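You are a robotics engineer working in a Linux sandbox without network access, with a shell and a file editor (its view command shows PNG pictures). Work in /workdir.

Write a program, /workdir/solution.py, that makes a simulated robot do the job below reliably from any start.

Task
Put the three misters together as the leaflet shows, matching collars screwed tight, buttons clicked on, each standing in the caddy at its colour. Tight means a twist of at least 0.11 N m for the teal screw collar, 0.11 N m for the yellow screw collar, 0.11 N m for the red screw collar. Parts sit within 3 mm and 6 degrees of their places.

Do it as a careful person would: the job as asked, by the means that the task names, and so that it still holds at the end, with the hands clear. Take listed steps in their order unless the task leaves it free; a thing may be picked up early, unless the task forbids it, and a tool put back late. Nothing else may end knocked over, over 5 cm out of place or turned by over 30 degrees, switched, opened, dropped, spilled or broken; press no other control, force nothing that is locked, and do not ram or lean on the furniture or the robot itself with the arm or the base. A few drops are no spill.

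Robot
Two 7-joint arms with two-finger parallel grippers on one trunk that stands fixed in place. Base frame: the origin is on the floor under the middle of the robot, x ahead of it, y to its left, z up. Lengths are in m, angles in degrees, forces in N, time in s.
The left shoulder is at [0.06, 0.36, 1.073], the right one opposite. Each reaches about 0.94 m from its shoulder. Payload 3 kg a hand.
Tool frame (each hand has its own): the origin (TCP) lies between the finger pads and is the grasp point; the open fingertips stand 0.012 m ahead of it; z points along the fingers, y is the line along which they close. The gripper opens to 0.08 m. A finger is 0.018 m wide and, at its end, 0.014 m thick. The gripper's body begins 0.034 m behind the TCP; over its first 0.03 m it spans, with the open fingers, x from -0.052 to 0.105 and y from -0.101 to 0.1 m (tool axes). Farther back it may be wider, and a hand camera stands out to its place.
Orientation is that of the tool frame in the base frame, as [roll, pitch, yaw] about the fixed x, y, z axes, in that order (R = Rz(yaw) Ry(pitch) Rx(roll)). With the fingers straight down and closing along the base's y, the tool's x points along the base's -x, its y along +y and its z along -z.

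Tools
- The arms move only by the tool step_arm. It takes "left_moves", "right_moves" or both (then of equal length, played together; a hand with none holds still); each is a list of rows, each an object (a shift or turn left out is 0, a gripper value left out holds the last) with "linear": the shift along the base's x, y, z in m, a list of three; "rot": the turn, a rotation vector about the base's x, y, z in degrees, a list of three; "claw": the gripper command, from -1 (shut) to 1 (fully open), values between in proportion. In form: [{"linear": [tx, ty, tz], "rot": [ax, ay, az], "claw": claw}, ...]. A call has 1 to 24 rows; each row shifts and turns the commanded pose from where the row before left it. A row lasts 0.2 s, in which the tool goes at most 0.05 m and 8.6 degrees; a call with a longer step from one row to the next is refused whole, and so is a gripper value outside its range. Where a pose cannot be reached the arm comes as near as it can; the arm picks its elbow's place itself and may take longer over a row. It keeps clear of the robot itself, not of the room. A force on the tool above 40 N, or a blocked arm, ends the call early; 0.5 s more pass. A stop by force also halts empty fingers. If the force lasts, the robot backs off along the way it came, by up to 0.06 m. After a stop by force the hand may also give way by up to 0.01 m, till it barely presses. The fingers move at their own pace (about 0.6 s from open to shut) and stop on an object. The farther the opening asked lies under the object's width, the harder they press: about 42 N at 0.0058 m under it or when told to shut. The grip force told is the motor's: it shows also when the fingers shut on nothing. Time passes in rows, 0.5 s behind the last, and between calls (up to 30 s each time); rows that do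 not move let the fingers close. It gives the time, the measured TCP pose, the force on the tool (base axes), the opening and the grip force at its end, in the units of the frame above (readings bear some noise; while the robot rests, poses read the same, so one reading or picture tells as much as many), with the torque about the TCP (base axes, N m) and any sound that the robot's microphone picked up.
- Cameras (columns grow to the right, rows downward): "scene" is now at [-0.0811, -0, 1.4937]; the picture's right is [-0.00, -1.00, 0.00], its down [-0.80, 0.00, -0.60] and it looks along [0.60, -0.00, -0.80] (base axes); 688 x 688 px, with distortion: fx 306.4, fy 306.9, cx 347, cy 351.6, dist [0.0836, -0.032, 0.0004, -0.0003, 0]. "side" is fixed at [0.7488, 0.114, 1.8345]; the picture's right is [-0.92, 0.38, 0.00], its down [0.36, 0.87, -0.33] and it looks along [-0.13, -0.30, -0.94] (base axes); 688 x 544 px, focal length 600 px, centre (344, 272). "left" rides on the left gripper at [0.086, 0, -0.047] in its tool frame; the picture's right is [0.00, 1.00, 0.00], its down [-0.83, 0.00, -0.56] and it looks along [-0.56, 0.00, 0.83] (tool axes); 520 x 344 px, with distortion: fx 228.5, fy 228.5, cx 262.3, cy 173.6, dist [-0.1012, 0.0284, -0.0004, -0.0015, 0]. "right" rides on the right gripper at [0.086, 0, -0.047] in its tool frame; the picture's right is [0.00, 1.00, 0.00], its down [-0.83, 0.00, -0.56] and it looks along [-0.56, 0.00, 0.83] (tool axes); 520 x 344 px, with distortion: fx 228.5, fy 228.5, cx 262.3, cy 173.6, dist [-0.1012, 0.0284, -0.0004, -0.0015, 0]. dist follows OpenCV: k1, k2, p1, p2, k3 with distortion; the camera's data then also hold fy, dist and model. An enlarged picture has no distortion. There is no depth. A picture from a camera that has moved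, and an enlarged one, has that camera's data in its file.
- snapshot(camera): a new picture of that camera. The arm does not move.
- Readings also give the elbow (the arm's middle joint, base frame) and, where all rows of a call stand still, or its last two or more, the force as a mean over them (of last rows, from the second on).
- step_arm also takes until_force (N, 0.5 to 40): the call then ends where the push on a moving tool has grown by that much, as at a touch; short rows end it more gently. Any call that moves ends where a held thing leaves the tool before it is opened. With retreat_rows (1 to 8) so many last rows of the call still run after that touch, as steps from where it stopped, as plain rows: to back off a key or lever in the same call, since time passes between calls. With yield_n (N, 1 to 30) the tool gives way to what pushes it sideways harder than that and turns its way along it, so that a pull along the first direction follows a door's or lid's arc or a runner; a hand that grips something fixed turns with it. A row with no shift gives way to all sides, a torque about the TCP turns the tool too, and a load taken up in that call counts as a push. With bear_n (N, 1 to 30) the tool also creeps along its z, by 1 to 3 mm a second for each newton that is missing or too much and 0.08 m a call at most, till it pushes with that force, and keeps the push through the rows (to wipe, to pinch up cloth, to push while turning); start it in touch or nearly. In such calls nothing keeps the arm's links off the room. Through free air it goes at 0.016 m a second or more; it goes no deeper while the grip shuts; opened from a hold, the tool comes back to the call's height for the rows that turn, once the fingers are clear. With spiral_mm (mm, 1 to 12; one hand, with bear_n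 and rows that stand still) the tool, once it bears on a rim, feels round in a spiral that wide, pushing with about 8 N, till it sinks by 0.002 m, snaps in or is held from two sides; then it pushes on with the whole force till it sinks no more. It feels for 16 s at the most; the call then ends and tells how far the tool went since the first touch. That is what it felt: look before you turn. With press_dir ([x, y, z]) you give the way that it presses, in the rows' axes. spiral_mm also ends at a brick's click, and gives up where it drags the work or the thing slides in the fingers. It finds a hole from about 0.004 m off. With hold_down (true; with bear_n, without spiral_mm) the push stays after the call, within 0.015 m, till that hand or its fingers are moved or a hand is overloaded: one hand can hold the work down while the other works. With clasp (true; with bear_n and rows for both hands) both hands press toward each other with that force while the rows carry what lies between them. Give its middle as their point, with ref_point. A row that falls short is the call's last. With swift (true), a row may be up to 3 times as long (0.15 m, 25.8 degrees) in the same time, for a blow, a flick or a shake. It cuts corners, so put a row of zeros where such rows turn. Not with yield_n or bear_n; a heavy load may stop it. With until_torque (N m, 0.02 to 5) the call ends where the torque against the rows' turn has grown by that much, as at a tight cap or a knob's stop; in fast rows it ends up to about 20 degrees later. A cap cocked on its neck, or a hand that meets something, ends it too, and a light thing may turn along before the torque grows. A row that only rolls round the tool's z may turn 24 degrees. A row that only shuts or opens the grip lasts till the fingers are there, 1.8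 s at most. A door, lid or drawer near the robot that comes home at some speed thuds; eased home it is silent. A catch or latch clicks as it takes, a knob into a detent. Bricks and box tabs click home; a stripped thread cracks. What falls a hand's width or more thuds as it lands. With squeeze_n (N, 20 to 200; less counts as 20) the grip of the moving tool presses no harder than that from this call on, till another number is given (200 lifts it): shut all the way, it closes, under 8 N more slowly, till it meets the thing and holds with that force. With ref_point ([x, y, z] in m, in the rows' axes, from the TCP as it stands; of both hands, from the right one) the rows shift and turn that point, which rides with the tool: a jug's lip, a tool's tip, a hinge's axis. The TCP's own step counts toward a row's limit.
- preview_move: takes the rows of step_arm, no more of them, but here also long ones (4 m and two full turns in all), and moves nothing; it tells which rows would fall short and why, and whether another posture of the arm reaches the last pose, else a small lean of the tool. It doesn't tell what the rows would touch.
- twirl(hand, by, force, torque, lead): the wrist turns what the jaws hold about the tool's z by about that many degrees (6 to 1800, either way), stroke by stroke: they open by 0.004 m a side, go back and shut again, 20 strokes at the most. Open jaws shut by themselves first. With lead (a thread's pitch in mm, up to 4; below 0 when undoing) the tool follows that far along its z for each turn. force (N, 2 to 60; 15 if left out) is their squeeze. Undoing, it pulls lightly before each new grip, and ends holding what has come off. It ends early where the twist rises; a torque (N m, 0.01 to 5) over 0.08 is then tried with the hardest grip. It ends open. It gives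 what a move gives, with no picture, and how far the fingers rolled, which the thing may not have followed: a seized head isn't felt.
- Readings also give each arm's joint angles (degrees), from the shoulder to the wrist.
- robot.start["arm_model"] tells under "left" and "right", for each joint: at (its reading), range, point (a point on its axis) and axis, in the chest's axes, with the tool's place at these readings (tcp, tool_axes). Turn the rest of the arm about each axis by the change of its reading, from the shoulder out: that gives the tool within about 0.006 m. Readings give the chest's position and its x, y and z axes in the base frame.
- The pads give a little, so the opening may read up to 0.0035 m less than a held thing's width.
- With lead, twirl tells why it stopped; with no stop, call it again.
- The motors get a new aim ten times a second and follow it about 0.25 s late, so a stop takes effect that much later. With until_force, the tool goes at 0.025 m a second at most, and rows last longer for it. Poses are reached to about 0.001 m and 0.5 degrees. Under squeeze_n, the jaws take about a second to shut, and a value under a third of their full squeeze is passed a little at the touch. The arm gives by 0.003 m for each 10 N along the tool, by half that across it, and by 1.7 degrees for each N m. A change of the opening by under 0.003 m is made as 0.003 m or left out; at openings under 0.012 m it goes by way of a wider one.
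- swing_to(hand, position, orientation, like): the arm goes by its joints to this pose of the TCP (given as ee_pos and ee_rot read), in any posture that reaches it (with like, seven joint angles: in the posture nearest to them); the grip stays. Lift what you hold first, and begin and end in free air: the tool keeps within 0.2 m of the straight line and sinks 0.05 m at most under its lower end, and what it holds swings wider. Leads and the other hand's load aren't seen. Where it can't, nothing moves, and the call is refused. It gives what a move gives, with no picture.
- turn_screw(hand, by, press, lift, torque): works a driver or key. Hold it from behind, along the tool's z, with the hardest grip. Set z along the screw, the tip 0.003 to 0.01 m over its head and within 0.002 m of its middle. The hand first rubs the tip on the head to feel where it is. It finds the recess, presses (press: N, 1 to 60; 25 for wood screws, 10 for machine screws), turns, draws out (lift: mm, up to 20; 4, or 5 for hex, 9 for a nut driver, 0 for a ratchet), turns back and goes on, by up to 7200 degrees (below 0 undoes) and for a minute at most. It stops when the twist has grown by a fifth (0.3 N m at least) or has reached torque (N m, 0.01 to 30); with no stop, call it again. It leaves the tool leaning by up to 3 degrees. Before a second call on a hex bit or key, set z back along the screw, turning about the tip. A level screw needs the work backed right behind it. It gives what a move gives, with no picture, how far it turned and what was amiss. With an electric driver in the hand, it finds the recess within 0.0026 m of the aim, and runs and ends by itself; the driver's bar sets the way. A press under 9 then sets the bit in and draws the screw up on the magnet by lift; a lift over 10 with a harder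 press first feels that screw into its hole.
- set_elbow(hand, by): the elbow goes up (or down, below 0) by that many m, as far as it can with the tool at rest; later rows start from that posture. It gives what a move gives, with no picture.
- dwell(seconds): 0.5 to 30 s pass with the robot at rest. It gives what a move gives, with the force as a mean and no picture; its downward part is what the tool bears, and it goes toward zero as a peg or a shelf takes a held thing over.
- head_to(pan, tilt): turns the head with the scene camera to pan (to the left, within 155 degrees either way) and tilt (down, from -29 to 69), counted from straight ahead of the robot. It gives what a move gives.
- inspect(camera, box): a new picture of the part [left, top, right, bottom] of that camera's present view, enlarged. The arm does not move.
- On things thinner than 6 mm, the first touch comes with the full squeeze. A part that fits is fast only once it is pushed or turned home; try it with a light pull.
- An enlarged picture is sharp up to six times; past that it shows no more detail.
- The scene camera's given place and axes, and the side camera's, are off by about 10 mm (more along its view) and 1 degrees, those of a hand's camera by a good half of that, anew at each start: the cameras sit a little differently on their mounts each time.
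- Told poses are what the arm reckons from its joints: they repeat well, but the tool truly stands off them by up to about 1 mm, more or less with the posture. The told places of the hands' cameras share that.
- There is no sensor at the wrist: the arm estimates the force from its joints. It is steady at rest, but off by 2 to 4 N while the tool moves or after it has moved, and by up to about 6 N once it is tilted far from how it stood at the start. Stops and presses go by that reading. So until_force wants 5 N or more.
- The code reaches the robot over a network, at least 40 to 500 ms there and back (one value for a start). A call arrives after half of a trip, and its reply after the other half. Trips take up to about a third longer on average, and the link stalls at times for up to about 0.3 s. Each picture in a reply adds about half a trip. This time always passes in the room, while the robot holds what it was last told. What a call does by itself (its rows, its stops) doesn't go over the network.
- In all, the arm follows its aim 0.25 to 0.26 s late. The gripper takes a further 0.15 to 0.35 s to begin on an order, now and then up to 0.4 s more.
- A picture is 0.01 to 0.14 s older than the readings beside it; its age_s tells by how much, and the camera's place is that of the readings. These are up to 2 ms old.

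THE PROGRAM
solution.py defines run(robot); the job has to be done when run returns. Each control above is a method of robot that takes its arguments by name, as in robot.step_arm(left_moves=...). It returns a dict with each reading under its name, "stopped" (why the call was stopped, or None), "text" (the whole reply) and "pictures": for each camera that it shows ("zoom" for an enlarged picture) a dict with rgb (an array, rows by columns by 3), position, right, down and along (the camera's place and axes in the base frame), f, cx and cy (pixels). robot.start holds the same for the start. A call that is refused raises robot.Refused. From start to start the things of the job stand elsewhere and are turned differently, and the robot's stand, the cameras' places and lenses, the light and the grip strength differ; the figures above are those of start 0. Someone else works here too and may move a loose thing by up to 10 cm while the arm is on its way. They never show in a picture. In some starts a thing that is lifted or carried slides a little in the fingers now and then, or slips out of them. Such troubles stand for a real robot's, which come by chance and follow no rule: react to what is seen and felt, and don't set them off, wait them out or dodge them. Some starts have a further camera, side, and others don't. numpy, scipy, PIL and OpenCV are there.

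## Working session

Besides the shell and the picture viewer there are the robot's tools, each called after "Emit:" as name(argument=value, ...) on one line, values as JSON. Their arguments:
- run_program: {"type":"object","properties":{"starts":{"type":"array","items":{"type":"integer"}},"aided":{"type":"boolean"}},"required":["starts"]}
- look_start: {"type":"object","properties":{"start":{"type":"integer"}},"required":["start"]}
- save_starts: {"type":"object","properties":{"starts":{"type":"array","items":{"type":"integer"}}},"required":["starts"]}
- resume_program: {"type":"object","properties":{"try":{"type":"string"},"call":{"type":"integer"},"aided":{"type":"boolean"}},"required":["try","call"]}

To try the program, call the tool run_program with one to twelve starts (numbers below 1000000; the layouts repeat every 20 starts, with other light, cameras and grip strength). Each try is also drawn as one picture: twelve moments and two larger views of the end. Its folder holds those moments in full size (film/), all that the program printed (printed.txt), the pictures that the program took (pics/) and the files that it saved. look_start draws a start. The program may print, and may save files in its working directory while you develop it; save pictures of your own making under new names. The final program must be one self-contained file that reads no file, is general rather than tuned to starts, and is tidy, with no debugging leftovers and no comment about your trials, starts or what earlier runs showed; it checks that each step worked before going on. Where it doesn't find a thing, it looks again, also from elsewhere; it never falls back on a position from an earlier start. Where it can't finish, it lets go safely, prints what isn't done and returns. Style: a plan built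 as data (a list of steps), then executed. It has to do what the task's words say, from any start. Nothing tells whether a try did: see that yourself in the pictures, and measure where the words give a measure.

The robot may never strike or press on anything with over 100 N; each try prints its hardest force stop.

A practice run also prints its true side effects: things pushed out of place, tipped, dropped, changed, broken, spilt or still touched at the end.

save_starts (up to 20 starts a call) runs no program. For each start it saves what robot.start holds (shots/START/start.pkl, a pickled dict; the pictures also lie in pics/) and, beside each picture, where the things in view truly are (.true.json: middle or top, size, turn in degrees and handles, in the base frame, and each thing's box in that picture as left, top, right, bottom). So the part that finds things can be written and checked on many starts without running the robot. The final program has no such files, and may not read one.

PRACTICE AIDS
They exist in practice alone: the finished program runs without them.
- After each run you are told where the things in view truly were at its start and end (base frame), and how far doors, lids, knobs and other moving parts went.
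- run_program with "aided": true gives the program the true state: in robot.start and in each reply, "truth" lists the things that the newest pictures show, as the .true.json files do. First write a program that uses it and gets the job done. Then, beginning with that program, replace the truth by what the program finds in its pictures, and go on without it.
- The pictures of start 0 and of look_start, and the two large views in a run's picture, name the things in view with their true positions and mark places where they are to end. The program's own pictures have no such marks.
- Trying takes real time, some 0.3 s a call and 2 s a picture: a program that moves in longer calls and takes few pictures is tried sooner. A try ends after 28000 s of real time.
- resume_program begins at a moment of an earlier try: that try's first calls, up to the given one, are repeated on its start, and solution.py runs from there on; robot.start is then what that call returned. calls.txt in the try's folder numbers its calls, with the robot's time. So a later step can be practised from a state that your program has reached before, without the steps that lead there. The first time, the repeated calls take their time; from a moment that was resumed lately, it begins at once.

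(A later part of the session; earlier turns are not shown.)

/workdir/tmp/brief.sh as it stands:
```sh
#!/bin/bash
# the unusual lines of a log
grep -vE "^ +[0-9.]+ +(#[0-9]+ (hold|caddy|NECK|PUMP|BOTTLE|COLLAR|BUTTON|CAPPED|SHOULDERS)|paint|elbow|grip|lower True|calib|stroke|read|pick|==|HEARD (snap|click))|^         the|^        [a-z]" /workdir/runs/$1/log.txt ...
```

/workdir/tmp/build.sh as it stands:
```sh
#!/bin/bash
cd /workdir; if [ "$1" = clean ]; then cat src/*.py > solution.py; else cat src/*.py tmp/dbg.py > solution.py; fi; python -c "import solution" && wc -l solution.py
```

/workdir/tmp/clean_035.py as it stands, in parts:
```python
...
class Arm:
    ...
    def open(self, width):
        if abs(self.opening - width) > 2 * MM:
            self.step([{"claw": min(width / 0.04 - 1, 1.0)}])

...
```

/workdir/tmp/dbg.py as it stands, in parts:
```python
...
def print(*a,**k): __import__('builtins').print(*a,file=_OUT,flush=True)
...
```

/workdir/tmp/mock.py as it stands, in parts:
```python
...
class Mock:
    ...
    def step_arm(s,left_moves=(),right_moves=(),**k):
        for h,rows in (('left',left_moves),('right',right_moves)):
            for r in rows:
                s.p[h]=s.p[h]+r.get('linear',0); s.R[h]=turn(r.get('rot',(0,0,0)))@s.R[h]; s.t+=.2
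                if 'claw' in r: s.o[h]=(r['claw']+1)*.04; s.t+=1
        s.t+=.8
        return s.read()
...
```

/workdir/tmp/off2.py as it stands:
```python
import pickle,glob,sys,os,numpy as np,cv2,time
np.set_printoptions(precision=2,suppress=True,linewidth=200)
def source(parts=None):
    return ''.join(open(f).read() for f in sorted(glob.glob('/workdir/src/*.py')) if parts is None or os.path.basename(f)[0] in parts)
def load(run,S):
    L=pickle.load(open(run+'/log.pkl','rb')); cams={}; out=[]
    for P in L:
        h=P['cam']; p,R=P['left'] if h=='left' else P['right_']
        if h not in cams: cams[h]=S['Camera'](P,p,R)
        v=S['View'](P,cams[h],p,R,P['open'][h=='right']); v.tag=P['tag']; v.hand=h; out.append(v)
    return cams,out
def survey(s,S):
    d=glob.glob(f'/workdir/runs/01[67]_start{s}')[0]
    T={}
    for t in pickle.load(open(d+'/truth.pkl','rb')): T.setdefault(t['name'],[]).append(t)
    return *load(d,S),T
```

View /workdir/runs/035_start1006/film.png

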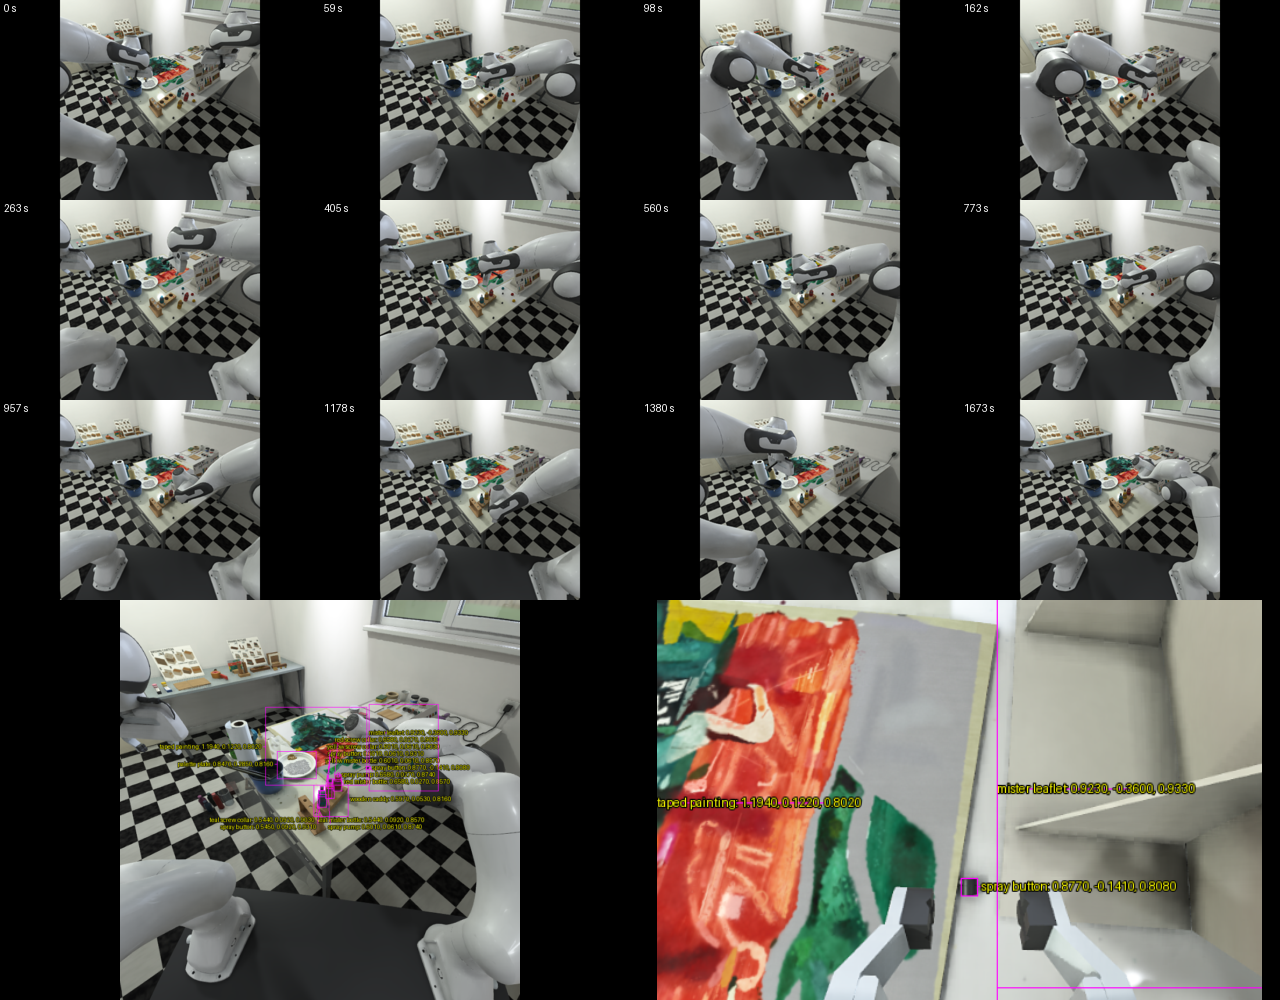

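```bash
cd /workdir; grep -n -iE "left the tool|blocked|thud" runs/035_start1006/calls.txt | cut -c1-250; head -5 runs/035_start1006/calls.txt | cut -c1-300; ls runs/035_start1006 runs/035_start1006/film; ls runs/035_start1006/pics | wc -l
```

```text
1 2.4 s step_arm
2 4.0 s step_arm
3 5.1 s dwell
4 5.2 s snapshot
5 6.3 s step_arm
runs/035_start1006:
calls.txt
film
film.png
pics
printed.txt
solution.py

runs/035_start1006/film:
00_0s.png
01_59s.png
02_98s.png
03_162s.png
04_263s.png
05_405s.png
06_560s.png
07_773s.png
08_957s.png
09_1178s.png
10_1380s.png
11_1673s.png
362
```

```bash
cd /workdir; tmp/build.sh
```

```text
2389 solution.py
```

Emit:
run_program(starts=[1006,1010,1003], aided=true)

```text
start 1006: the program ran to its end; ended at 1327 s after 941 calls; force stops 0; side effects: none; picture: runs/036_start1006/film.png
truly, at the start (base frame, m): wooden caddy middle [0.589, 0.037, 0.816], turned -39.0 degrees; teal mister bottle middle [0.675, -0.081, 0.849], turned -63.0 degrees; spray pump middle [0.427, 0.103, 0.867], turned -50.0 degrees; yellow mister bottle middle [0.519, -0.083, 0.849], turned -147.0 degrees; spray pump middle [0.462, 0.132, 0.867], turned -50.0 degrees; red mister bottle middle [0.62, -0.146, 0.849], turned 133.0 degrees; spray pump middle [0.496, 0.161, 0.867], turned -50.0 degrees; teal screw collar middle [0.791, -0.126, 0.808], turned 117.0 degrees; spray button middle [0.395, -0.032, 0.807], turned -18.0 degrees; yellow screw collar middle [0.613, -0.225, 0.808], turned -95.0 degrees; spray button middle [0.574, -0.113, 0.807], turned -33.0 degrees; red screw collar middle [0.704, -0.22, 0.808], turned -93.0 degrees; spray button middle [0.709, -0.122, 0.807], turned -151.0 degrees; pail's wire loop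 middle [0.61, 0.316, 0.898], turned to -0.0 degrees (shut 0.0, open 85.0); wide wash brush middle [0.637, 0.431, 0.901], turned -55.0 degrees; drying stand middle [0.462, 0.132, 0.85], turned 40.0 degrees
truly, at the end (base frame, m): wooden caddy middle [0.589, 0.037, 0.816], turned -39.0 degrees; teal mister bottle middle [0.544, 0.084, 0.857], turned -57.0 degrees; spray pump middle [0.543, 0.085, 0.874], turned -45.0 degrees; yellow mister bottle middle [0.595, 0.043, 0.857], turned 138.0 degrees; spray pump middle [0.596, 0.043, 0.874], turned -142.0 degrees; red mister bottle middle [0.646, 0.002, 0.857], turned 65.0 degrees; spray pump middle [0.646, 0.002, 0.874], turned -130.0 degrees; teal screw collar middle [0.821, -0.098, 0.814], turned 44.0 degrees; spray button middle [0.646, 0.002, 0.931], turned -31.0 degrees; yellow screw collar middle [0.595, 0.043, 0.903], turned 37.0 degrees; spray button middle [0.596, 0.043, 0.931], turned -21.0 degrees; red screw collar middle [0.646, 0.002, 0.903], turned 33.0 degrees; spray button middle [0.709, -0.122, 0.807], turned -151.0 degrees
truly, parts that move: pail's wire loop turns from 0 (shut) to 85 (open) degrees: -0 at the start, -0 to -0 on the way, -0 at the end

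start 1010: the program ran to its end; ended at 1882 s after 1130 calls; force stops 0; side effects: none; picture: runs/036_start1010/film.png
truly, at the start (base frame, m): wooden caddy middle [0.618, 0.019, 0.816], turned 125.0 degrees; teal mister bottle middle [0.53, -0.071, 0.849], turned 139.0 degrees; spray pump middle [0.421, 0.109, 0.867], turned -48.0 degrees; yellow mister bottle middle [0.56, -0.134, 0.849], turned -170.0 degrees; spray pump middle [0.454, 0.139, 0.867], turned -48.0 degrees; red mister bottle middle [0.359, 0.044, 0.849], turned -23.0 degrees; spray pump middle [0.487, 0.17, 0.867], turned -48.0 degrees; teal screw collar middle [0.777, -0.125, 0.808], turned 128.0 degrees; spray button middle [0.457, -0.109, 0.807], turned -19.0 degrees; yellow screw collar middle [0.637, -0.249, 0.808], turned 151.0 degrees; spray button middle [0.656, -0.137, 0.807], turned 124.0 degrees; red screw collar middle [0.617, -0.175, 0.808], turned -31.0 degrees; spray button middle [0.578, -0.2, 0.807], turned 77.0 degrees; pail's wire loop middle [0.61, 0.316, 0.898], turned to -0.0 degrees (shut 0.0, open 85.0); drying stand middle [0.454, 0.139, 0.85], turned 42.0 degrees; wide wash brush middle [0.637, 0.431, 0.901], turned -55.0 degrees
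truly, at the end (base frame, m): wooden caddy middle [0.618, 0.019, 0.816], turned 124.0 degrees; teal mister bottle middle [0.649, -0.038, 0.857], turned 62.0 degrees; spray pump middle [0.649, -0.039, 0.874], turned -101.0 degrees; yellow mister bottle middle [0.612, 0.014, 0.857], turned 70.0 degrees; spray pump middle [0.612, 0.014, 0.874], turned -118.0 degrees; red mister bottle middle [0.575, 0.067, 0.857], turned -89.0 degrees; spray pump middle [0.575, 0.068, 0.874], turned -134.0 degrees; teal screw collar middle [0.649, -0.038, 0.903], turned -61.0 degrees; spray button middle [0.649, -0.039, 0.931], turned -22.0 degrees; yellow screw collar middle [0.612, 0.014, 0.903], turned -13.0 degrees; spray button middle [0.575, 0.068, 0.931], turned 154.0 degrees; red screw collar middle [0.575, 0.067, 0.903], turned 53.0 degrees; spray button middle [0.612, 0.014, 0.931], turned 94.0 degrees
truly, parts that move: pail's wire loop turns from 0 (shut) to 85 (open) degrees: -0 at the start, -0 to -0 on the way, -0 at the end

start 1003: the program ran to its end; ended at 1526 s after 918 calls; force stops 0; side effects: none; picture: runs/036_start1003/film.png
truly, at the start (base frame, m): wooden caddy middle [0.577, -0.032, 0.816], turned -51.0 degrees; teal mister bottle middle [0.637, -0.192, 0.849], turned 129.0 degrees; spray pump middle [0.421, 0.032, 0.867], turned -45.0 degrees; yellow mister bottle middle [0.558, -0.173, 0.849], turned -20.0 degrees; spray pump middle [0.453, 0.064, 0.867], turned -45.0 degrees; red mister bottle middle [0.577, -0.259, 0.849], turned -168.0 degrees; spray pump middle [0.484, 0.095, 0.867], turned -45.0 degrees; teal screw collar middle [0.715, -0.15, 0.808], turned -141.0 degrees; spray button middle [0.523,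 -0.093, 0.807], turned -7.0 degrees; yellow screw collar middle [0.685, -0.267, 0.808], turned 152.0 degrees; spray button middle [0.457, -0.023, 0.807], turned -28.0 degrees; red screw collar middle [0.75, -0.211, 0.808], turned -92.0 degrees; spray button middle [0.438, -0.134, 0.807], turned 125.0 degrees; pail's wire loop middle [0.61, 0.246, 0.898], turned to -0.0 degrees (shut 0.0, open 85.0); wide wash brush middle [0.637, 0.361, 0.901], turned -55.0 degrees; black flat brush middle [0.656, 0.375, 0.902], turned -48.0 degrees
truly, at the end (base frame, m): wooden caddy middle [0.576, -0.032, 0.816], turned -51.0 degrees; teal mister bottle middle [0.543, 0.024, 0.857], turned 75.0 degrees; spray pump middle [0.542, 0.024, 0.874], turned -131.0 degrees; yellow mister bottle middle [0.582, -0.027, 0.857], turned -86.0 degrees; spray pump middle [0.583, -0.027, 0.874], turned -139.0 degrees; red mister bottle middle [0.623, -0.078, 0.857], turned 122.0 degrees; spray pump middle [0.623, -0.078, 0.874], turned -156.0 degrees; teal screw collar middle [0.543, 0.024, 0.903], turned -81.0 degrees; spray button middle [0.583, -0.027, 0.931], turned 27.0 degrees; yellow screw collar middle [0.582, -0.027, 0.903], turned -62.0 degrees; spray button middle [0.623, -0.078, 0.931], turned -72.0 degrees; red screw collar middle [0.623, -0.078, 0.903], turned 62.0 degrees; spray button middle [0.542, 0.024, 0.931], turned 131.0 degrees
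truly, parts that move: pail's wire loop turns from 0 (shut) to 85 (open) degrees: -0 at the start, -0 to -0 on the way, -0 at the end
```

```bash
cd /workdir; for s in 1006 1010 1003; do echo "=========== $s"; tmp/brief.sh 036_start$s 220 ; done
```

```text
=========== 1006
 415.5 STOP step_arm stopped in row 2 (right hand): the held thing left the tool; the commanded pose is now the measured one
start the teal collar on its thread: the right arm was stopped: stopped in row 2 (right hand): the held thing left the tool; the commanded pose is now the measured one
 415.5 joints right [ 14 62 10 54 -18 61 74] [ 812.6 -104.3 845.3] h -47 t 7
 415.5 joints left [ -2 -44 -15 134 -10 89 -13] [ 350.1 499.5 1220.3] h 0 t -0
 415.5 LOST the teal mister's collar [ 812.6 -104.3 845.3] [0.0, 79.9]
 483.6 LOST the teal mister's collar [ 812.6 -104.3 845.3] [80.0, 79.9]
 526.6 #70-77 fallen 0.82 guess [ 810.7 -106.6 815.9] mid [ 811.7 -107.6 814.8] lean 90 bearing -47 ('teal screw collar', [0.81, -0.108, 0.815], 90)
 526.6 rescue right 32.4 open 40 at 12 grip [ 814. -110. 816.8] h -47 t 15 lean 90 end None
 526.6 rescue left inf open 40 at 18 grip [ 818.3 -114.6 815.8] h -47 t -50 lean 90 end None
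 526.6 rescue right 32.5 open 40 at 12 grip [ 814. -110. 817.6] h -47 t 25 lean 90 end None
 526.6 rescue left inf open 40 at 18 grip [ 818.3 -114.6 815.8] h -47 t -50 lean 90 end None
start the teal collar on its thread: the hand met something over the teal mister's collar
 554.8 joints right [ 37 63 -25 63 -1 45 76] [ 823.4 -102.4 833.3] h -47 t 25
 554.8 joints left [-11 -43 -9 135 -6 88 -18] [ 349.4 499.5 1220.1] h 0 t -0
 621.6 LOST the teal mister's collar [ 805.9 -101.4 814.8] [80.0, 79.9]
 660.2 #91-98 fallen 0.85 guess [ 816.7 -102.1 816.5] mid [ 816.6 -102.6 814.7] lean 90 bearing -47 ('teal screw collar', [0.816, -0.102, 0.814], 90)
 660.2 rescue right 32.7 open 40 at 12 grip [ 818.8 -105. 817.6] h 133 t -25 lean -90 end None
 660.2 rescue left inf open 40 at 18 grip [ 823.1 -109.5 815.8] h -47 t -50 lean 90 end None
 660.2 rescue right 33.1 open 40 at 12 grip [ 818.8 -105. 817.6] h -47 t 25 lean 90 end None
 660.2 rescue left inf open 40 at 18 grip [ 823.1 -109.5 815.8] h -47 t -50 lean 90 end None
start the teal collar on its thread: the hand met something over the teal mister's collar
 687.8 joints right [ 34 63 -20 60 -7 47 78] [828.6 -96.8 834.3] h -47 t 26
 687.8 joints left [-12 -43 -8 135 -5 87 -18] [ 350.2 499.5 1220.7] h 0 t 0
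 752.4 LOST the teal mister's collar [810.7 -96.4 814.7] [80.0, 79.9]
 793.7 #112-119 fallen 0.87 guess [821.9 -97.5 814.9] mid [822.1 -97.9 814.5] lean 90 bearing -46 ('teal screw collar', [0.821, -0.098, 0.814], 90)
 793.7 rescue right 33.5 open 40 at 12 grip [ 824.4 -100.3 817.6] h 134 t -25 lean -90 end None
 793.7 rescue left inf open 40 at 18 grip [ 828.7 -104.8 815.8] h -46 t -50 lean 90 end None
 793.7 rescue right 33.5 open 40 at 12 grip [ 824.4 -100.3 817.6] h 134 t -25 lean -90 end None
 793.7 rescue left inf open 40 at 18 grip [ 828.7 -104.8 815.8] h -46 t -50 lean 90 end None
start the teal collar on its thread: the hand met something over the teal mister's collar
 826.6 joints right [ 20 64 4 57 -34 53 -92] [ 825.4 -100. 820.1] h 134 t -25
 826.6 joints left [ -6 -44 -12 134 -8 88 -15] [ 351. 498.8 1220.4] h -0 t -0
 994.6 twist [22 43] rel -94 rel -101 hand -10
 1215.7 twist [18 41 50] rel -23 rel -32 hand -15
Not done: start the teal collar on its thread
Not done: screw the teal collar down
Not done: twist the teal collar tight
Not done: click a button onto the teal mister
 1326.8 end
=========== 1010
 215.5 lower False h -77 [ 0.8 0. 19.5] [-0.9 -0.2 -0.7]
 722.3 twist [17 44 54] rel -113 rel -123 hand -15
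 793.1 STOP step_arm stopped in row 1 (right hand): the held thing left the tool; the commanded pose is now the measured one
 793.1 HEARD thud
start the yellow collar on its thread: the right arm was stopped: stopped in row 1 (right hand): the held thing left the tool; the commanded pose is now the measured one
 793.1 joints right [ 7 9 23 134 -6 36 -118] [501.7 -94. 906.8] h 155 t -0
 793.1 joints left [ -4 -44 -14 134 -9 88 -14] [ 350. 500.1 1220.5] h -0 t -0
 793.1 LOST the yellow mister's collar [501.7 -94. 906.8] [0.0, 80.0]
 874.3 LOST the yellow mister's collar [501.7 -94. 906.8] [80.0, 80.0]
 921.1 #82-89 fallen 0.91 guess [410.4 -81.1 811.3] mid [409.7 -80.1 807.9] lean 179 bearing 115 ('yellow screw collar', [0.409, -0.081, 0.808], 180)
 921.1 rescue right 36.8 open 40 at -1 grip [409.7 -80. 817.8] h 84 t 30 lean 180 end None
 921.1 rescue left 36.8 open 40 at -1 grip [409.7 -80. 817.8] h -217 t 30 lean 180 end None
 921.1 rescue right 36.7 open 40 at -1 grip [409.7 -80. 817.8] h 64 t 30 lean 180 end None
 921.1 rescue left 36.8 open 40 at -1 grip [409.7 -80. 817.8] h -217 t 30 lean 180 end None
 955.8 LOST the yellow mister's collar [480.1 -51.3 833.2] [27.6, 80.0]
 1040.6 LOST the yellow mister's collar [480.1 -51.3 833.2] [79.4, 80.0]
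 1090.7 #103-110 fallen 0.81 guess [485.3 -50.4 816. ] mid [486.7 -50.2 813.9] lean 90 bearing 21 ('yellow screw collar', [0.486, -0.051, 0.815], 90)
 1090.7 rescue right 17.0 open 40 at 16 grip [493.9 -47.5 817.6] h 21 t -25 lean 90 end (array([490., -20., 800.]), 'h 93 t 30')
 1090.7 rescue left 17.5 open 40 at 16 grip [493.9 -47.5 817.6] h 21 t -25 lean 90 end (array([490., -20., 800.]), 'h 34 t 30')
 1090.7 rescue right 16.8 open 40 at 16 grip [493.9 -47.5 817.6] h 21 t -25 lean 90 end (array([490., -20., 800.]), 'h 93 t 30')
 1090.7 rescue left 18.1 open 40 at 16 grip [493.9 -47.5 817.6] h 21 t -25 lean 90 end (array([490., -20., 800.]), 'h 44 t 30')
 1128.0 LOST the yellow mister's collar [490.4 -17.1 854.1] [27.6, 80.0]
 1215.5 LOST the yellow mister's collar [490.4 -17.1 854.1] [79.7, 80.0]
 1248.9 #124-128 fallen 0.94 guess [485.4 -28.6 811.8] mid [484.7 -28.6 808.7] lean 0 bearing -63 ('yellow screw collar', [0.485, -0.029, 0.808], 0)
 1447.6 twist [34 36] rel -77 rel -83 hand -10
 1687.2 twist [22 36] rel 150 rel 142 hand -10
All three misters are put together and stand in the caddy.
 1882.2 end
=========== 1003
 531.5 LOST the teal mister's collar [ 715. -150. 800.] [39.8, 80.1]
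start the teal collar on its thread: the teal mister's collar is not where it was seen
 531.5 joints right [ 12 39 6 94 -5 47 -71] [ 715.9 -150.7 859.7] h 93 t -0
 531.5 joints left [ -2 -44 -15 135 -10 88 -13] [ 350. 500. 1219.5] h 0 t 0
 608.1 LOST the teal mister's collar [ 715. -150. 800.] [79.7, 80.1]
 661.8 #72-79 fallen 0.92 guess [ 645.4 -177.4 812.4] mid [ 646.1 -175.8 808.5] lean 1 bearing -157 ('teal screw collar', [0.646, -0.176, 0.808], 0)
 873.7 twist [18 12 34 56] rel -149 rel -156 hand -20
 1103.3 twist [28 20] rel 28 rel 24 hand -10
 1337.1 twist [34 37] rel -54 rel -60 hand -10
All three misters are put together and stand in the caddy.
 1526.0 end
```

```bash
cd /workdir; awk '$2>526 && $2<560' runs/036_start1006/calls.txt; grep -E "read caddy" runs/036_start1006/log.txt | cut -c1-250; ls runs/036_start1006/film
```

```text
398 526.6 s dwell
399 526.7 s inspect
400 544.6 s set_elbow
401 546.0 s step_arm
402 549.0 s step_arm
403 551.6 s step_arm
404 552.6 s step_arm
405 554.8 s step_arm
406 556.0 s step_arm
407 558.1 s step_arm
408 559.5 s step_arm
   96.5 read caddy [595.4  43.6 321.3] stand (array([0.5, 0.1, 0.8]), 39.0) leaflet (array([ 856.9, -430.2,  800. ]), np.float64(-44.0)) bare 863
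  379.5 read caddy [595.3  43.1 321.4] stand (array([0.5, 0.1, 0.8]), 39.0) leaflet (array([ 856.9, -430.2,  800. ]), np.float64(-44.0)) bare 1022
  483.6 read caddy [595.3  43.1 321.4] stand (array([0.5, 0.1, 0.8]), 39.0) leaflet (array([ 856.9, -430.2,  800. ]), np.float64(-44.0)) bare 1014
  621.6 read caddy [595.3  43.1 321.4] stand (array([0.5, 0.1, 0.8]), 39.0) leaflet (array([ 856.9, -430.2,  800. ]), np.float64(-44.0)) bare 947
  752.4 read caddy [595.3  43.1 321.4] stand (array([0.5, 0.1, 0.8]), 39.0) leaflet (array([ 856.9, -430.2,  800. ]), np.float64(-44.0)) bare 1004
00_0s.png
01_56s.png
02_96s.png
03_158s.png
04_242s.png
05_333s.png
06_490s.png
07_627s.png
08_758s.png
09_951s.png
10_1110s.png
11_1327s.png
```

```bash
cd /workdir; python tmp/sl.py 036_start1006 57,58,59,60,70,72,74,76 4 0.6 2>&1 | tail -3; cat tmp/sl.py
```

```text
import pickle,sys,cv2,numpy as np,glob
# usage: sl.py RUN_start idx,idx,... | tag  [cols] [scale]
L=pickle.load(open(glob.glob('/workdir/runs/'+sys.argv[1])[0]+'/log.pkl','rb')); sel=sys.argv[2].split(','); cols=int(sys.argv[3]) if len(sys.argv)>3 else 3
sc=float(sys.argv[4]) if len(sys.argv)>4 else 1
ims=[]
for i,P in enumerate(L):
    if str(i) in sel or P['tag'] in sel:
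        im=cv2.imdecode(P['jpg'],1)[...,::-1].copy()
        if 'mask' in P: m=cv2.imdecode(P['mask'],0); im[(cv2.morphologyEx(m,cv2.MORPH_GRADIENT,np.ones((2,2)))>0)]=(255,128,0)
        im=cv2.resize(im,(int(520*sc),int(346*sc)),interpolation=cv2.INTER_AREA); k=np.array(im.shape[1::-1])/np.array(cv2.imdecode(P['jpg'],0).shape[::-1])
        for n,f in enumerate(P['fits']):
            for p in f['px']: cv2.circle(im,tuple(int(a) for a in (p+.5)*k),1 if sc>.8 else 0,[(255,0,255),(0,255,0)][n%2],-1)
        im=im[::-1,::-1].copy(); cv2.putText(im,'%d %s '%(i,P['tag'][:12])+' '.join('%.2f'%f['share'] for f in P['fits']),(4,14),0,.45,(0,0,255)); ims.append(im)
while len(ims)%cols: ims.append(ims[0]*0)
cv2.imwrite('/workdir/tmp/a.png',np.vstack([np.hstack(ims[i:i+cols]) for i in range(0,len(ims),cols)]))
```

View /workdir/tmp/a.png

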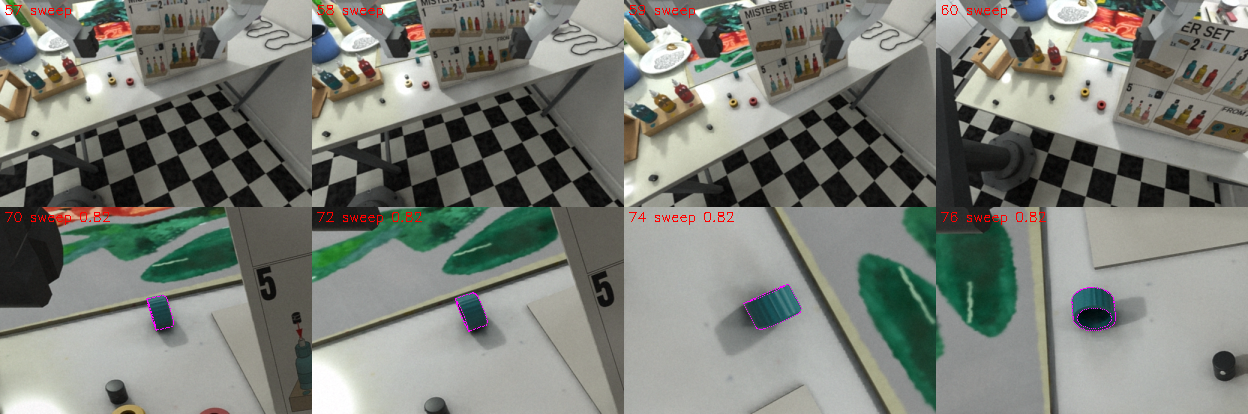

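```bash
cd /workdir; cat > solution.py <<'E'
import numpy as np, cv2
def run(robot):
    np.set_printoptions(precision=4,suppress=True,linewidth=200)
    def show(tag,r):
        print(tag,r.get('stopped'),r['right_ee_pos'],r['right_ee_rot'],'F',r['right_wrist_force'],'T',r['right_ft_torque'],r['right_joint angles'],r['right_elbow'],r['right_opening'])
    show('start',robot.start)
    n=0
    for k in range(12):
        r=robot.step_arm(right_moves=[{'linear':[0,0,-0.002]}]*2,until_force=5.5); show(k,r)
        if r.get('stopped'):
            n+=1
            if n==2: break
    for cam in ('right','scene'):
        p=robot.snapshot(camera=cam)['pictures'][cam]; cv2.imwrite('p_%s.png'%cam,p['rgb'][...,::-1])
    robot.swing_to(hand='left',position=[0.78,0.2,1.0],orientation=[180,-35,100])
    p=robot.snapshot(camera='left')['pictures']['left']; cv2.imwrite('p_left.png',p['rgb'][...,::-1])
E
```

```text
(no output)
```

Emit:
resume_program(try="036_start1006", call=404, aided=true)

```text
start 1006: the program ran to its end; ended at 568 s after 14 calls; force stops 0; side effects: ms pump2 is still touched; picture: runs/037_start1006/film.png
truly, at the start (base frame, m): wooden caddy middle [0.589, 0.037, 0.816], turned -39.0 degrees; teal mister bottle middle [0.675, -0.081, 0.849], turned -63.0 degrees; spray pump middle [0.427, 0.103, 0.867], turned -50.0 degrees; yellow mister bottle middle [0.519, -0.083, 0.849], turned -147.0 degrees; spray pump middle [0.462, 0.132, 0.867], turned -50.0 degrees; red mister bottle middle [0.62, -0.146, 0.849], turned 133.0 degrees; spray pump middle [0.496, 0.161, 0.867], turned -50.0 degrees; teal screw collar middle [0.791, -0.126, 0.808], turned 117.0 degrees; spray button middle [0.395, -0.032, 0.807], turned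 -18.0 degrees; yellow screw collar middle [0.613, -0.225, 0.808], turned -95.0 degrees; spray button middle [0.574, -0.113, 0.807], turned -33.0 degrees; red screw collar middle [0.704, -0.22, 0.808], turned -93.0 degrees; spray button middle [0.709, -0.122, 0.807], turned -151.0 degrees; pail's wire loop middle [0.61, 0.316, 0.898], turned to -0.0 degrees (shut 0.0, open 85.0); wide wash brush middle [0.637, 0.431, 0.901], turned -55.0 degrees; drying stand middle [0.462, 0.132, 0.85], turned 40.0 degrees
truly, at the end (base frame, m): wooden caddy middle [0.589, 0.037, 0.816], turned -39.0 degrees; teal mister bottle middle [0.544, 0.084, 0.857], turned -57.0 degrees; spray pump middle [0.543, 0.084, 0.874], turned -45.0 degrees; yellow mister bottle middle [0.594, 0.043, 0.857], turned -133.0 degrees; spray pump middle [0.594, 0.043, 0.874], turned -44.0 degrees; red mister bottle middle [0.648, 0.004, 0.858], turned 145.0 degrees; spray pump middle [0.649, 0.005, 0.875], turned -52.0 degrees; teal screw collar middle [0.824, -0.096, 0.814], turned 46.0 degrees; spray button middle [0.395, -0.032, 0.807], turned -18.0 degrees; yellow screw collar middle [0.68, -0.153, 0.808], turned -89.0 degrees; spray button middle [0.574, -0.113, 0.807], turned -33.0 degrees; red screw collar middle [0.704, -0.22, 0.808], turned -93.0 degrees; spray button middle [0.709, -0.122, 0.807], turned -151.0 degrees; palette plate middle [0.847, 0.285, 0.816], turned 135.0 degrees; pail's wire loop middle [0.61, 0.316, 0.898], turned to -0.0 degrees (shut 0.0, open 85.0); water pail middle [0.673, 0.388, 0.856], turned 135.0 degrees
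truly, parts that move: pail's wire loop turns from 0 (shut) to 85 (open) degrees: -0 at the start, -0 to -0 on the way, -0 at the end
start stopped in row 3 (right hand): the arm was blocked (forearm on something outside); the commanded pose is now the measured one [0.8193, -0.1056, 0.8316] [178.6, 24.9, 132.7] F [-1.7, 1.0, 0.8] T [0.06, -0.16, 0.0] [37.9, 63.1, -25.3, 64.4, -1.7, 46.6, 75.6] [0.3311, -0.194, 1.1501] 0.04
0 None [0.82, -0.1045, 0.8316] [178.2, 25.0, 132.5] F [-3.0, 1.2, -0.8] T [0.05, -0.39, -0.03] [37.9, 63.1, -25.3, 64.4, -1.6, 46.3, 75.7] [0.3312, -0.1941, 1.149] 0.04
1 None [0.8211, -0.1036, 0.8318] [177.8, 25.0, 132.3] F [-2.0, -0.3, -0.7] T [0.16, -0.19, 0.04] [37.9, 63.3, -25.2, 64.0, -1.5, 46.1, 75.8] [0.331, -0.194, 1.148] 0.04
2 None [0.8227, -0.103, 0.8323] [177.5, 25.0, 132.2] F [-1.0, 0.7, -1.9] T [-0.02, -0.22, -0.02] [37.7, 63.6, -25.2, 63.6, -1.4, 45.9, 75.9] [0.3321, -0.1941, 1.147] 0.04
3 stopped in row 2 (right hand): the arm was blocked (forearm on something outside); the commanded pose is now the measured one [0.8239, -0.1026, 0.8333] [177.2, 25.0, 132.0] F [-1.3, 1.3, -1.0] T [0.03, -0.2, -0.04] [37.7, 63.5, -25.2, 63.6, -1.4, 45.8, 76.0] [0.3319, -0.195, 1.1472] 0.04
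4 None [0.8252, -0.1018, 0.8334] [176.8, 25.0, 131.8] F [-0.8, -0.1, -0.8] T [0.14, -0.11, 0.03] [37.6, 63.6, -25.1, 63.3, -1.4, 45.6, 76.1] [0.332, -0.1948, 1.146] 0.04
5 None [0.8262, -0.1006, 0.8336] [176.4, 25.1, 131.6] F [-2.4, -1.2, -1.0] T [0.31, -0.34, 0.08] [37.5, 63.9, -25.1, 62.9, -1.3, 45.5, 76.2] [0.332, -0.1951, 1.1448] 0.04
6 None [0.8268, -0.0997, 0.8341] [176.0, 25.1, 131.5] F [-1.8, 0.0, -0.8] T [0.28, -0.4, 0.0] [37.5, 64.0, -25.1, 62.9, -1.2, 45.1, 76.3] [0.333, -0.1948, 1.1451] 0.04
7 None [0.8293, -0.0987, 0.8354] [175.3, 25.1, 131.2] F [-1.4, -0.9, -1.6] T [0.26, -0.27, 0.08] [37.3, 64.0, -25.0, 62.6, -1.1, 44.7, 76.5] [0.333, -0.196, 1.144] 0.04
8 None [0.8304, -0.0976, 0.8357] [175.0, 25.1, 131.0] F [-0.7, 0.9, -1.1] T [0.12, -0.02, -0.1] [37.3, 64.3, -25.0, 62.2, -1.0, 44.6, 76.6] [0.3329, -0.1958, 1.143] 0.04
9 stopped in row 2 (right hand): the arm was blocked (forearm on something outside); the commanded pose is now the measured one [0.833, -0.0965, 0.837] [174.3, 25.1, 130.7] F [-1.4, 2.5, -2.2] T [-0.11, -0.2, -0.05] [37.1, 64.3, -24.9, 61.9, -1.0, 44.2, 76.8] [0.334, -0.1961, 1.142] 0.04
```

```bash
cd /workdir; cp tmp/clean_035.py solution.py; cat tmp/dr.py | head -30; python - <<'E'
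import pickle,glob,numpy as np
s=pickle.load(open(sorted(glob.glob('shots/*/start.pkl'))[0],'rb'))
for h in ('left','right'):
    m=s['arm_model'][h]
    print(h,{k:v for k,v in m.items() if k!='joints'} if isinstance(m,dict) else type(m))
    for j in (m['joints'] if isinstance(m,dict) and 'joints' in m else []): print('  ',j)
print(s['right_joint angles'],s['right_elbow'],s['right_ee_pos'])
E
grep -h " joints " runs/03*/log.txt | wc -l
```

```text
import sys; sys.path.insert(0,'/workdir/tmp')
from off2 import *
import warnings; warnings.simplefilter('ignore')
def views_of(run,S,idx=None):
    L=pickle.load(open(f'/workdir/runs/{run}/log.pkl','rb')); cams={}; out={}
    for h in ('left','right'):
        P=[p for p in L if p['cam']==h][-1]; c=S['Camera'].__new__(S['Camera']); c.place,c.axes=P['mount']; c.correction,c.white=P['corr'],P['white']; c.calibrated=True; cams[h]=c
    for i,P in enumerate(L):
        if idx is None or i in idx:
            v=S['View'](dict(P,rgb=cv2.imdecode(P['jpg'],1)),cams[P['cam']],P['tcp'],P['axes'],P['open']); v.tag=P['tag']; v.hand=P['cam']; v.log=P; out[i]=v
    return cams,out
def tile(ims,cols,f='/workdir/tmp/a.png'):
    ims=list(ims)
    while len(ims)%cols: ims.append(ims[0]*0)
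    cv2.imwrite(f,np.vstack([np.hstack(ims[i:i+cols]) for i in range(0,len(ims),cols)])[...,::-1])
def crop(v,c,r,n=220,px=()):
    p=v.project(np.array(c,float)[None])[0]; k=n/2/(r*v.scale(np.array(c,float))); M=np.array([[k,0,n/2-k*p[0]],[0,k,n/2-k*p[1]]])
    im=cv2.warpAffine(v.rgb,M,(n,n),flags=cv2.INTER_CUBIC)
    for q,col in px:
        for a in q: cv2.circle(im,tuple(int(round(b)) for b in M@[*a,1]),0 if n<300 else 1,col,-1)
    return im
left {'at': [8.89, -14.59, 8.24, 125.55, 2.2, 68.89, 16.04], 'range': [[-164.0, 164.0], [-99.0, 99.0], [-164.0, 164.0], [6.0, 174.0], [-164.0, 164.0], [-33.0, 179.0], [-209.0, 119.0]], 'point': [[0.06, 0.36, 0.0], [0.06, 0.36, 0.0], [-0.0187, 0.3723, 0.3058], [0.0576, 0.3484, 0.3264], [0.4295, 0.238, 0.2651], [0.4295, 0.238, 0.2651], [0.5141, 0.2136, 0.1582]], 'axis': [[0.0, 0.0, -1.0], [0.1545, 0.988, 0.0], [0.249, -0.0389, -0.9677], [0.2899, 0.9564, 0.0361], [-0.8966, 0.2582, 0.3598], [0.2769, 0.9609, 0.0003], [-0.0005, -0.0002, 1.0]], 'slides': [False, False, False, False, False, False, False], 'tcp': [0.5141, 0.2137, 0.0582], 'tool_axes': [[-1.0, 0.0006, -0.0005], [0.0006, 1.0, 0.0002], [0.0005, 0.0002, -1.0]]}
right {'at': [6.07, -21.25, 6.01, 139.5, 2.55, 61.75, 10.5], 'range': [[-164.0, 164.0], [-99.0, 99.0], [-164.0, 164.0], [6.0, 174.0], [-164.0, 164.0], [-33.0, 179.0], [-209.0, 119.0]], 'point': [[0.06, -0.36, 0.0], [0.06, -0.36, 0.0], [-0.0539, -0.3721, 0.2945], [0.0213, -0.3554, 0.3243], [0.3914, -0.2832, 0.2145], [0.3914, -0.2832, 0.2145], [0.4777, -0.2671, 0.1074]], 'axis': [[0.0, 0.0, 1.0], [-0.1058, 0.9944, 0.0], [-0.3603, -0.0383, 0.932], [-0.2022, 0.9786, -0.0379], [0.8654, 0.1604, -0.4747], [-0.1816, 0.9834, 0.0013], [-0.0018, 0.001, -1.0]], 'slides': [False, False, False, False, False, False, False], 'tcp':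 [0.4776, -0.267, 0.0074], 'tool_axes': [[-1.0, 0.0007, 0.0018], [0.0007, 1.0, 0.001], [-0.0018, 0.001, -1.0]]}
[6.1, -21.2, 6.0, 139.5, 2.6, 61.7, 10.5] [0.021, -0.3549, 1.3971] [0.4777, -0.2669, 1.0804]
82
```

```bash
cd /workdir; python - <<'E'
import cv2,numpy as np,glob
a=cv2.imread('start0/pics/000_scene.png'); b=cv2.imread('start0/pics/000_side.png')
f=sorted(glob.glob('runs/037_start1006/p_*.png')); print(f)
b=cv2.copyMakeBorder(b,0,688-544,0,0,0)
cv2.imwrite('tmp/a.png',np.hstack([a,b]))
E
ls runs/037_start1006
```

```text
['runs/037_start1006/p_left.png', 'runs/037_start1006/p_right.png', 'runs/037_start1006/p_scene.png']
calls.txt
film
film.png
p_left.png
p_right.png
p_scene.png
pics
printed.txt
solution.py
```

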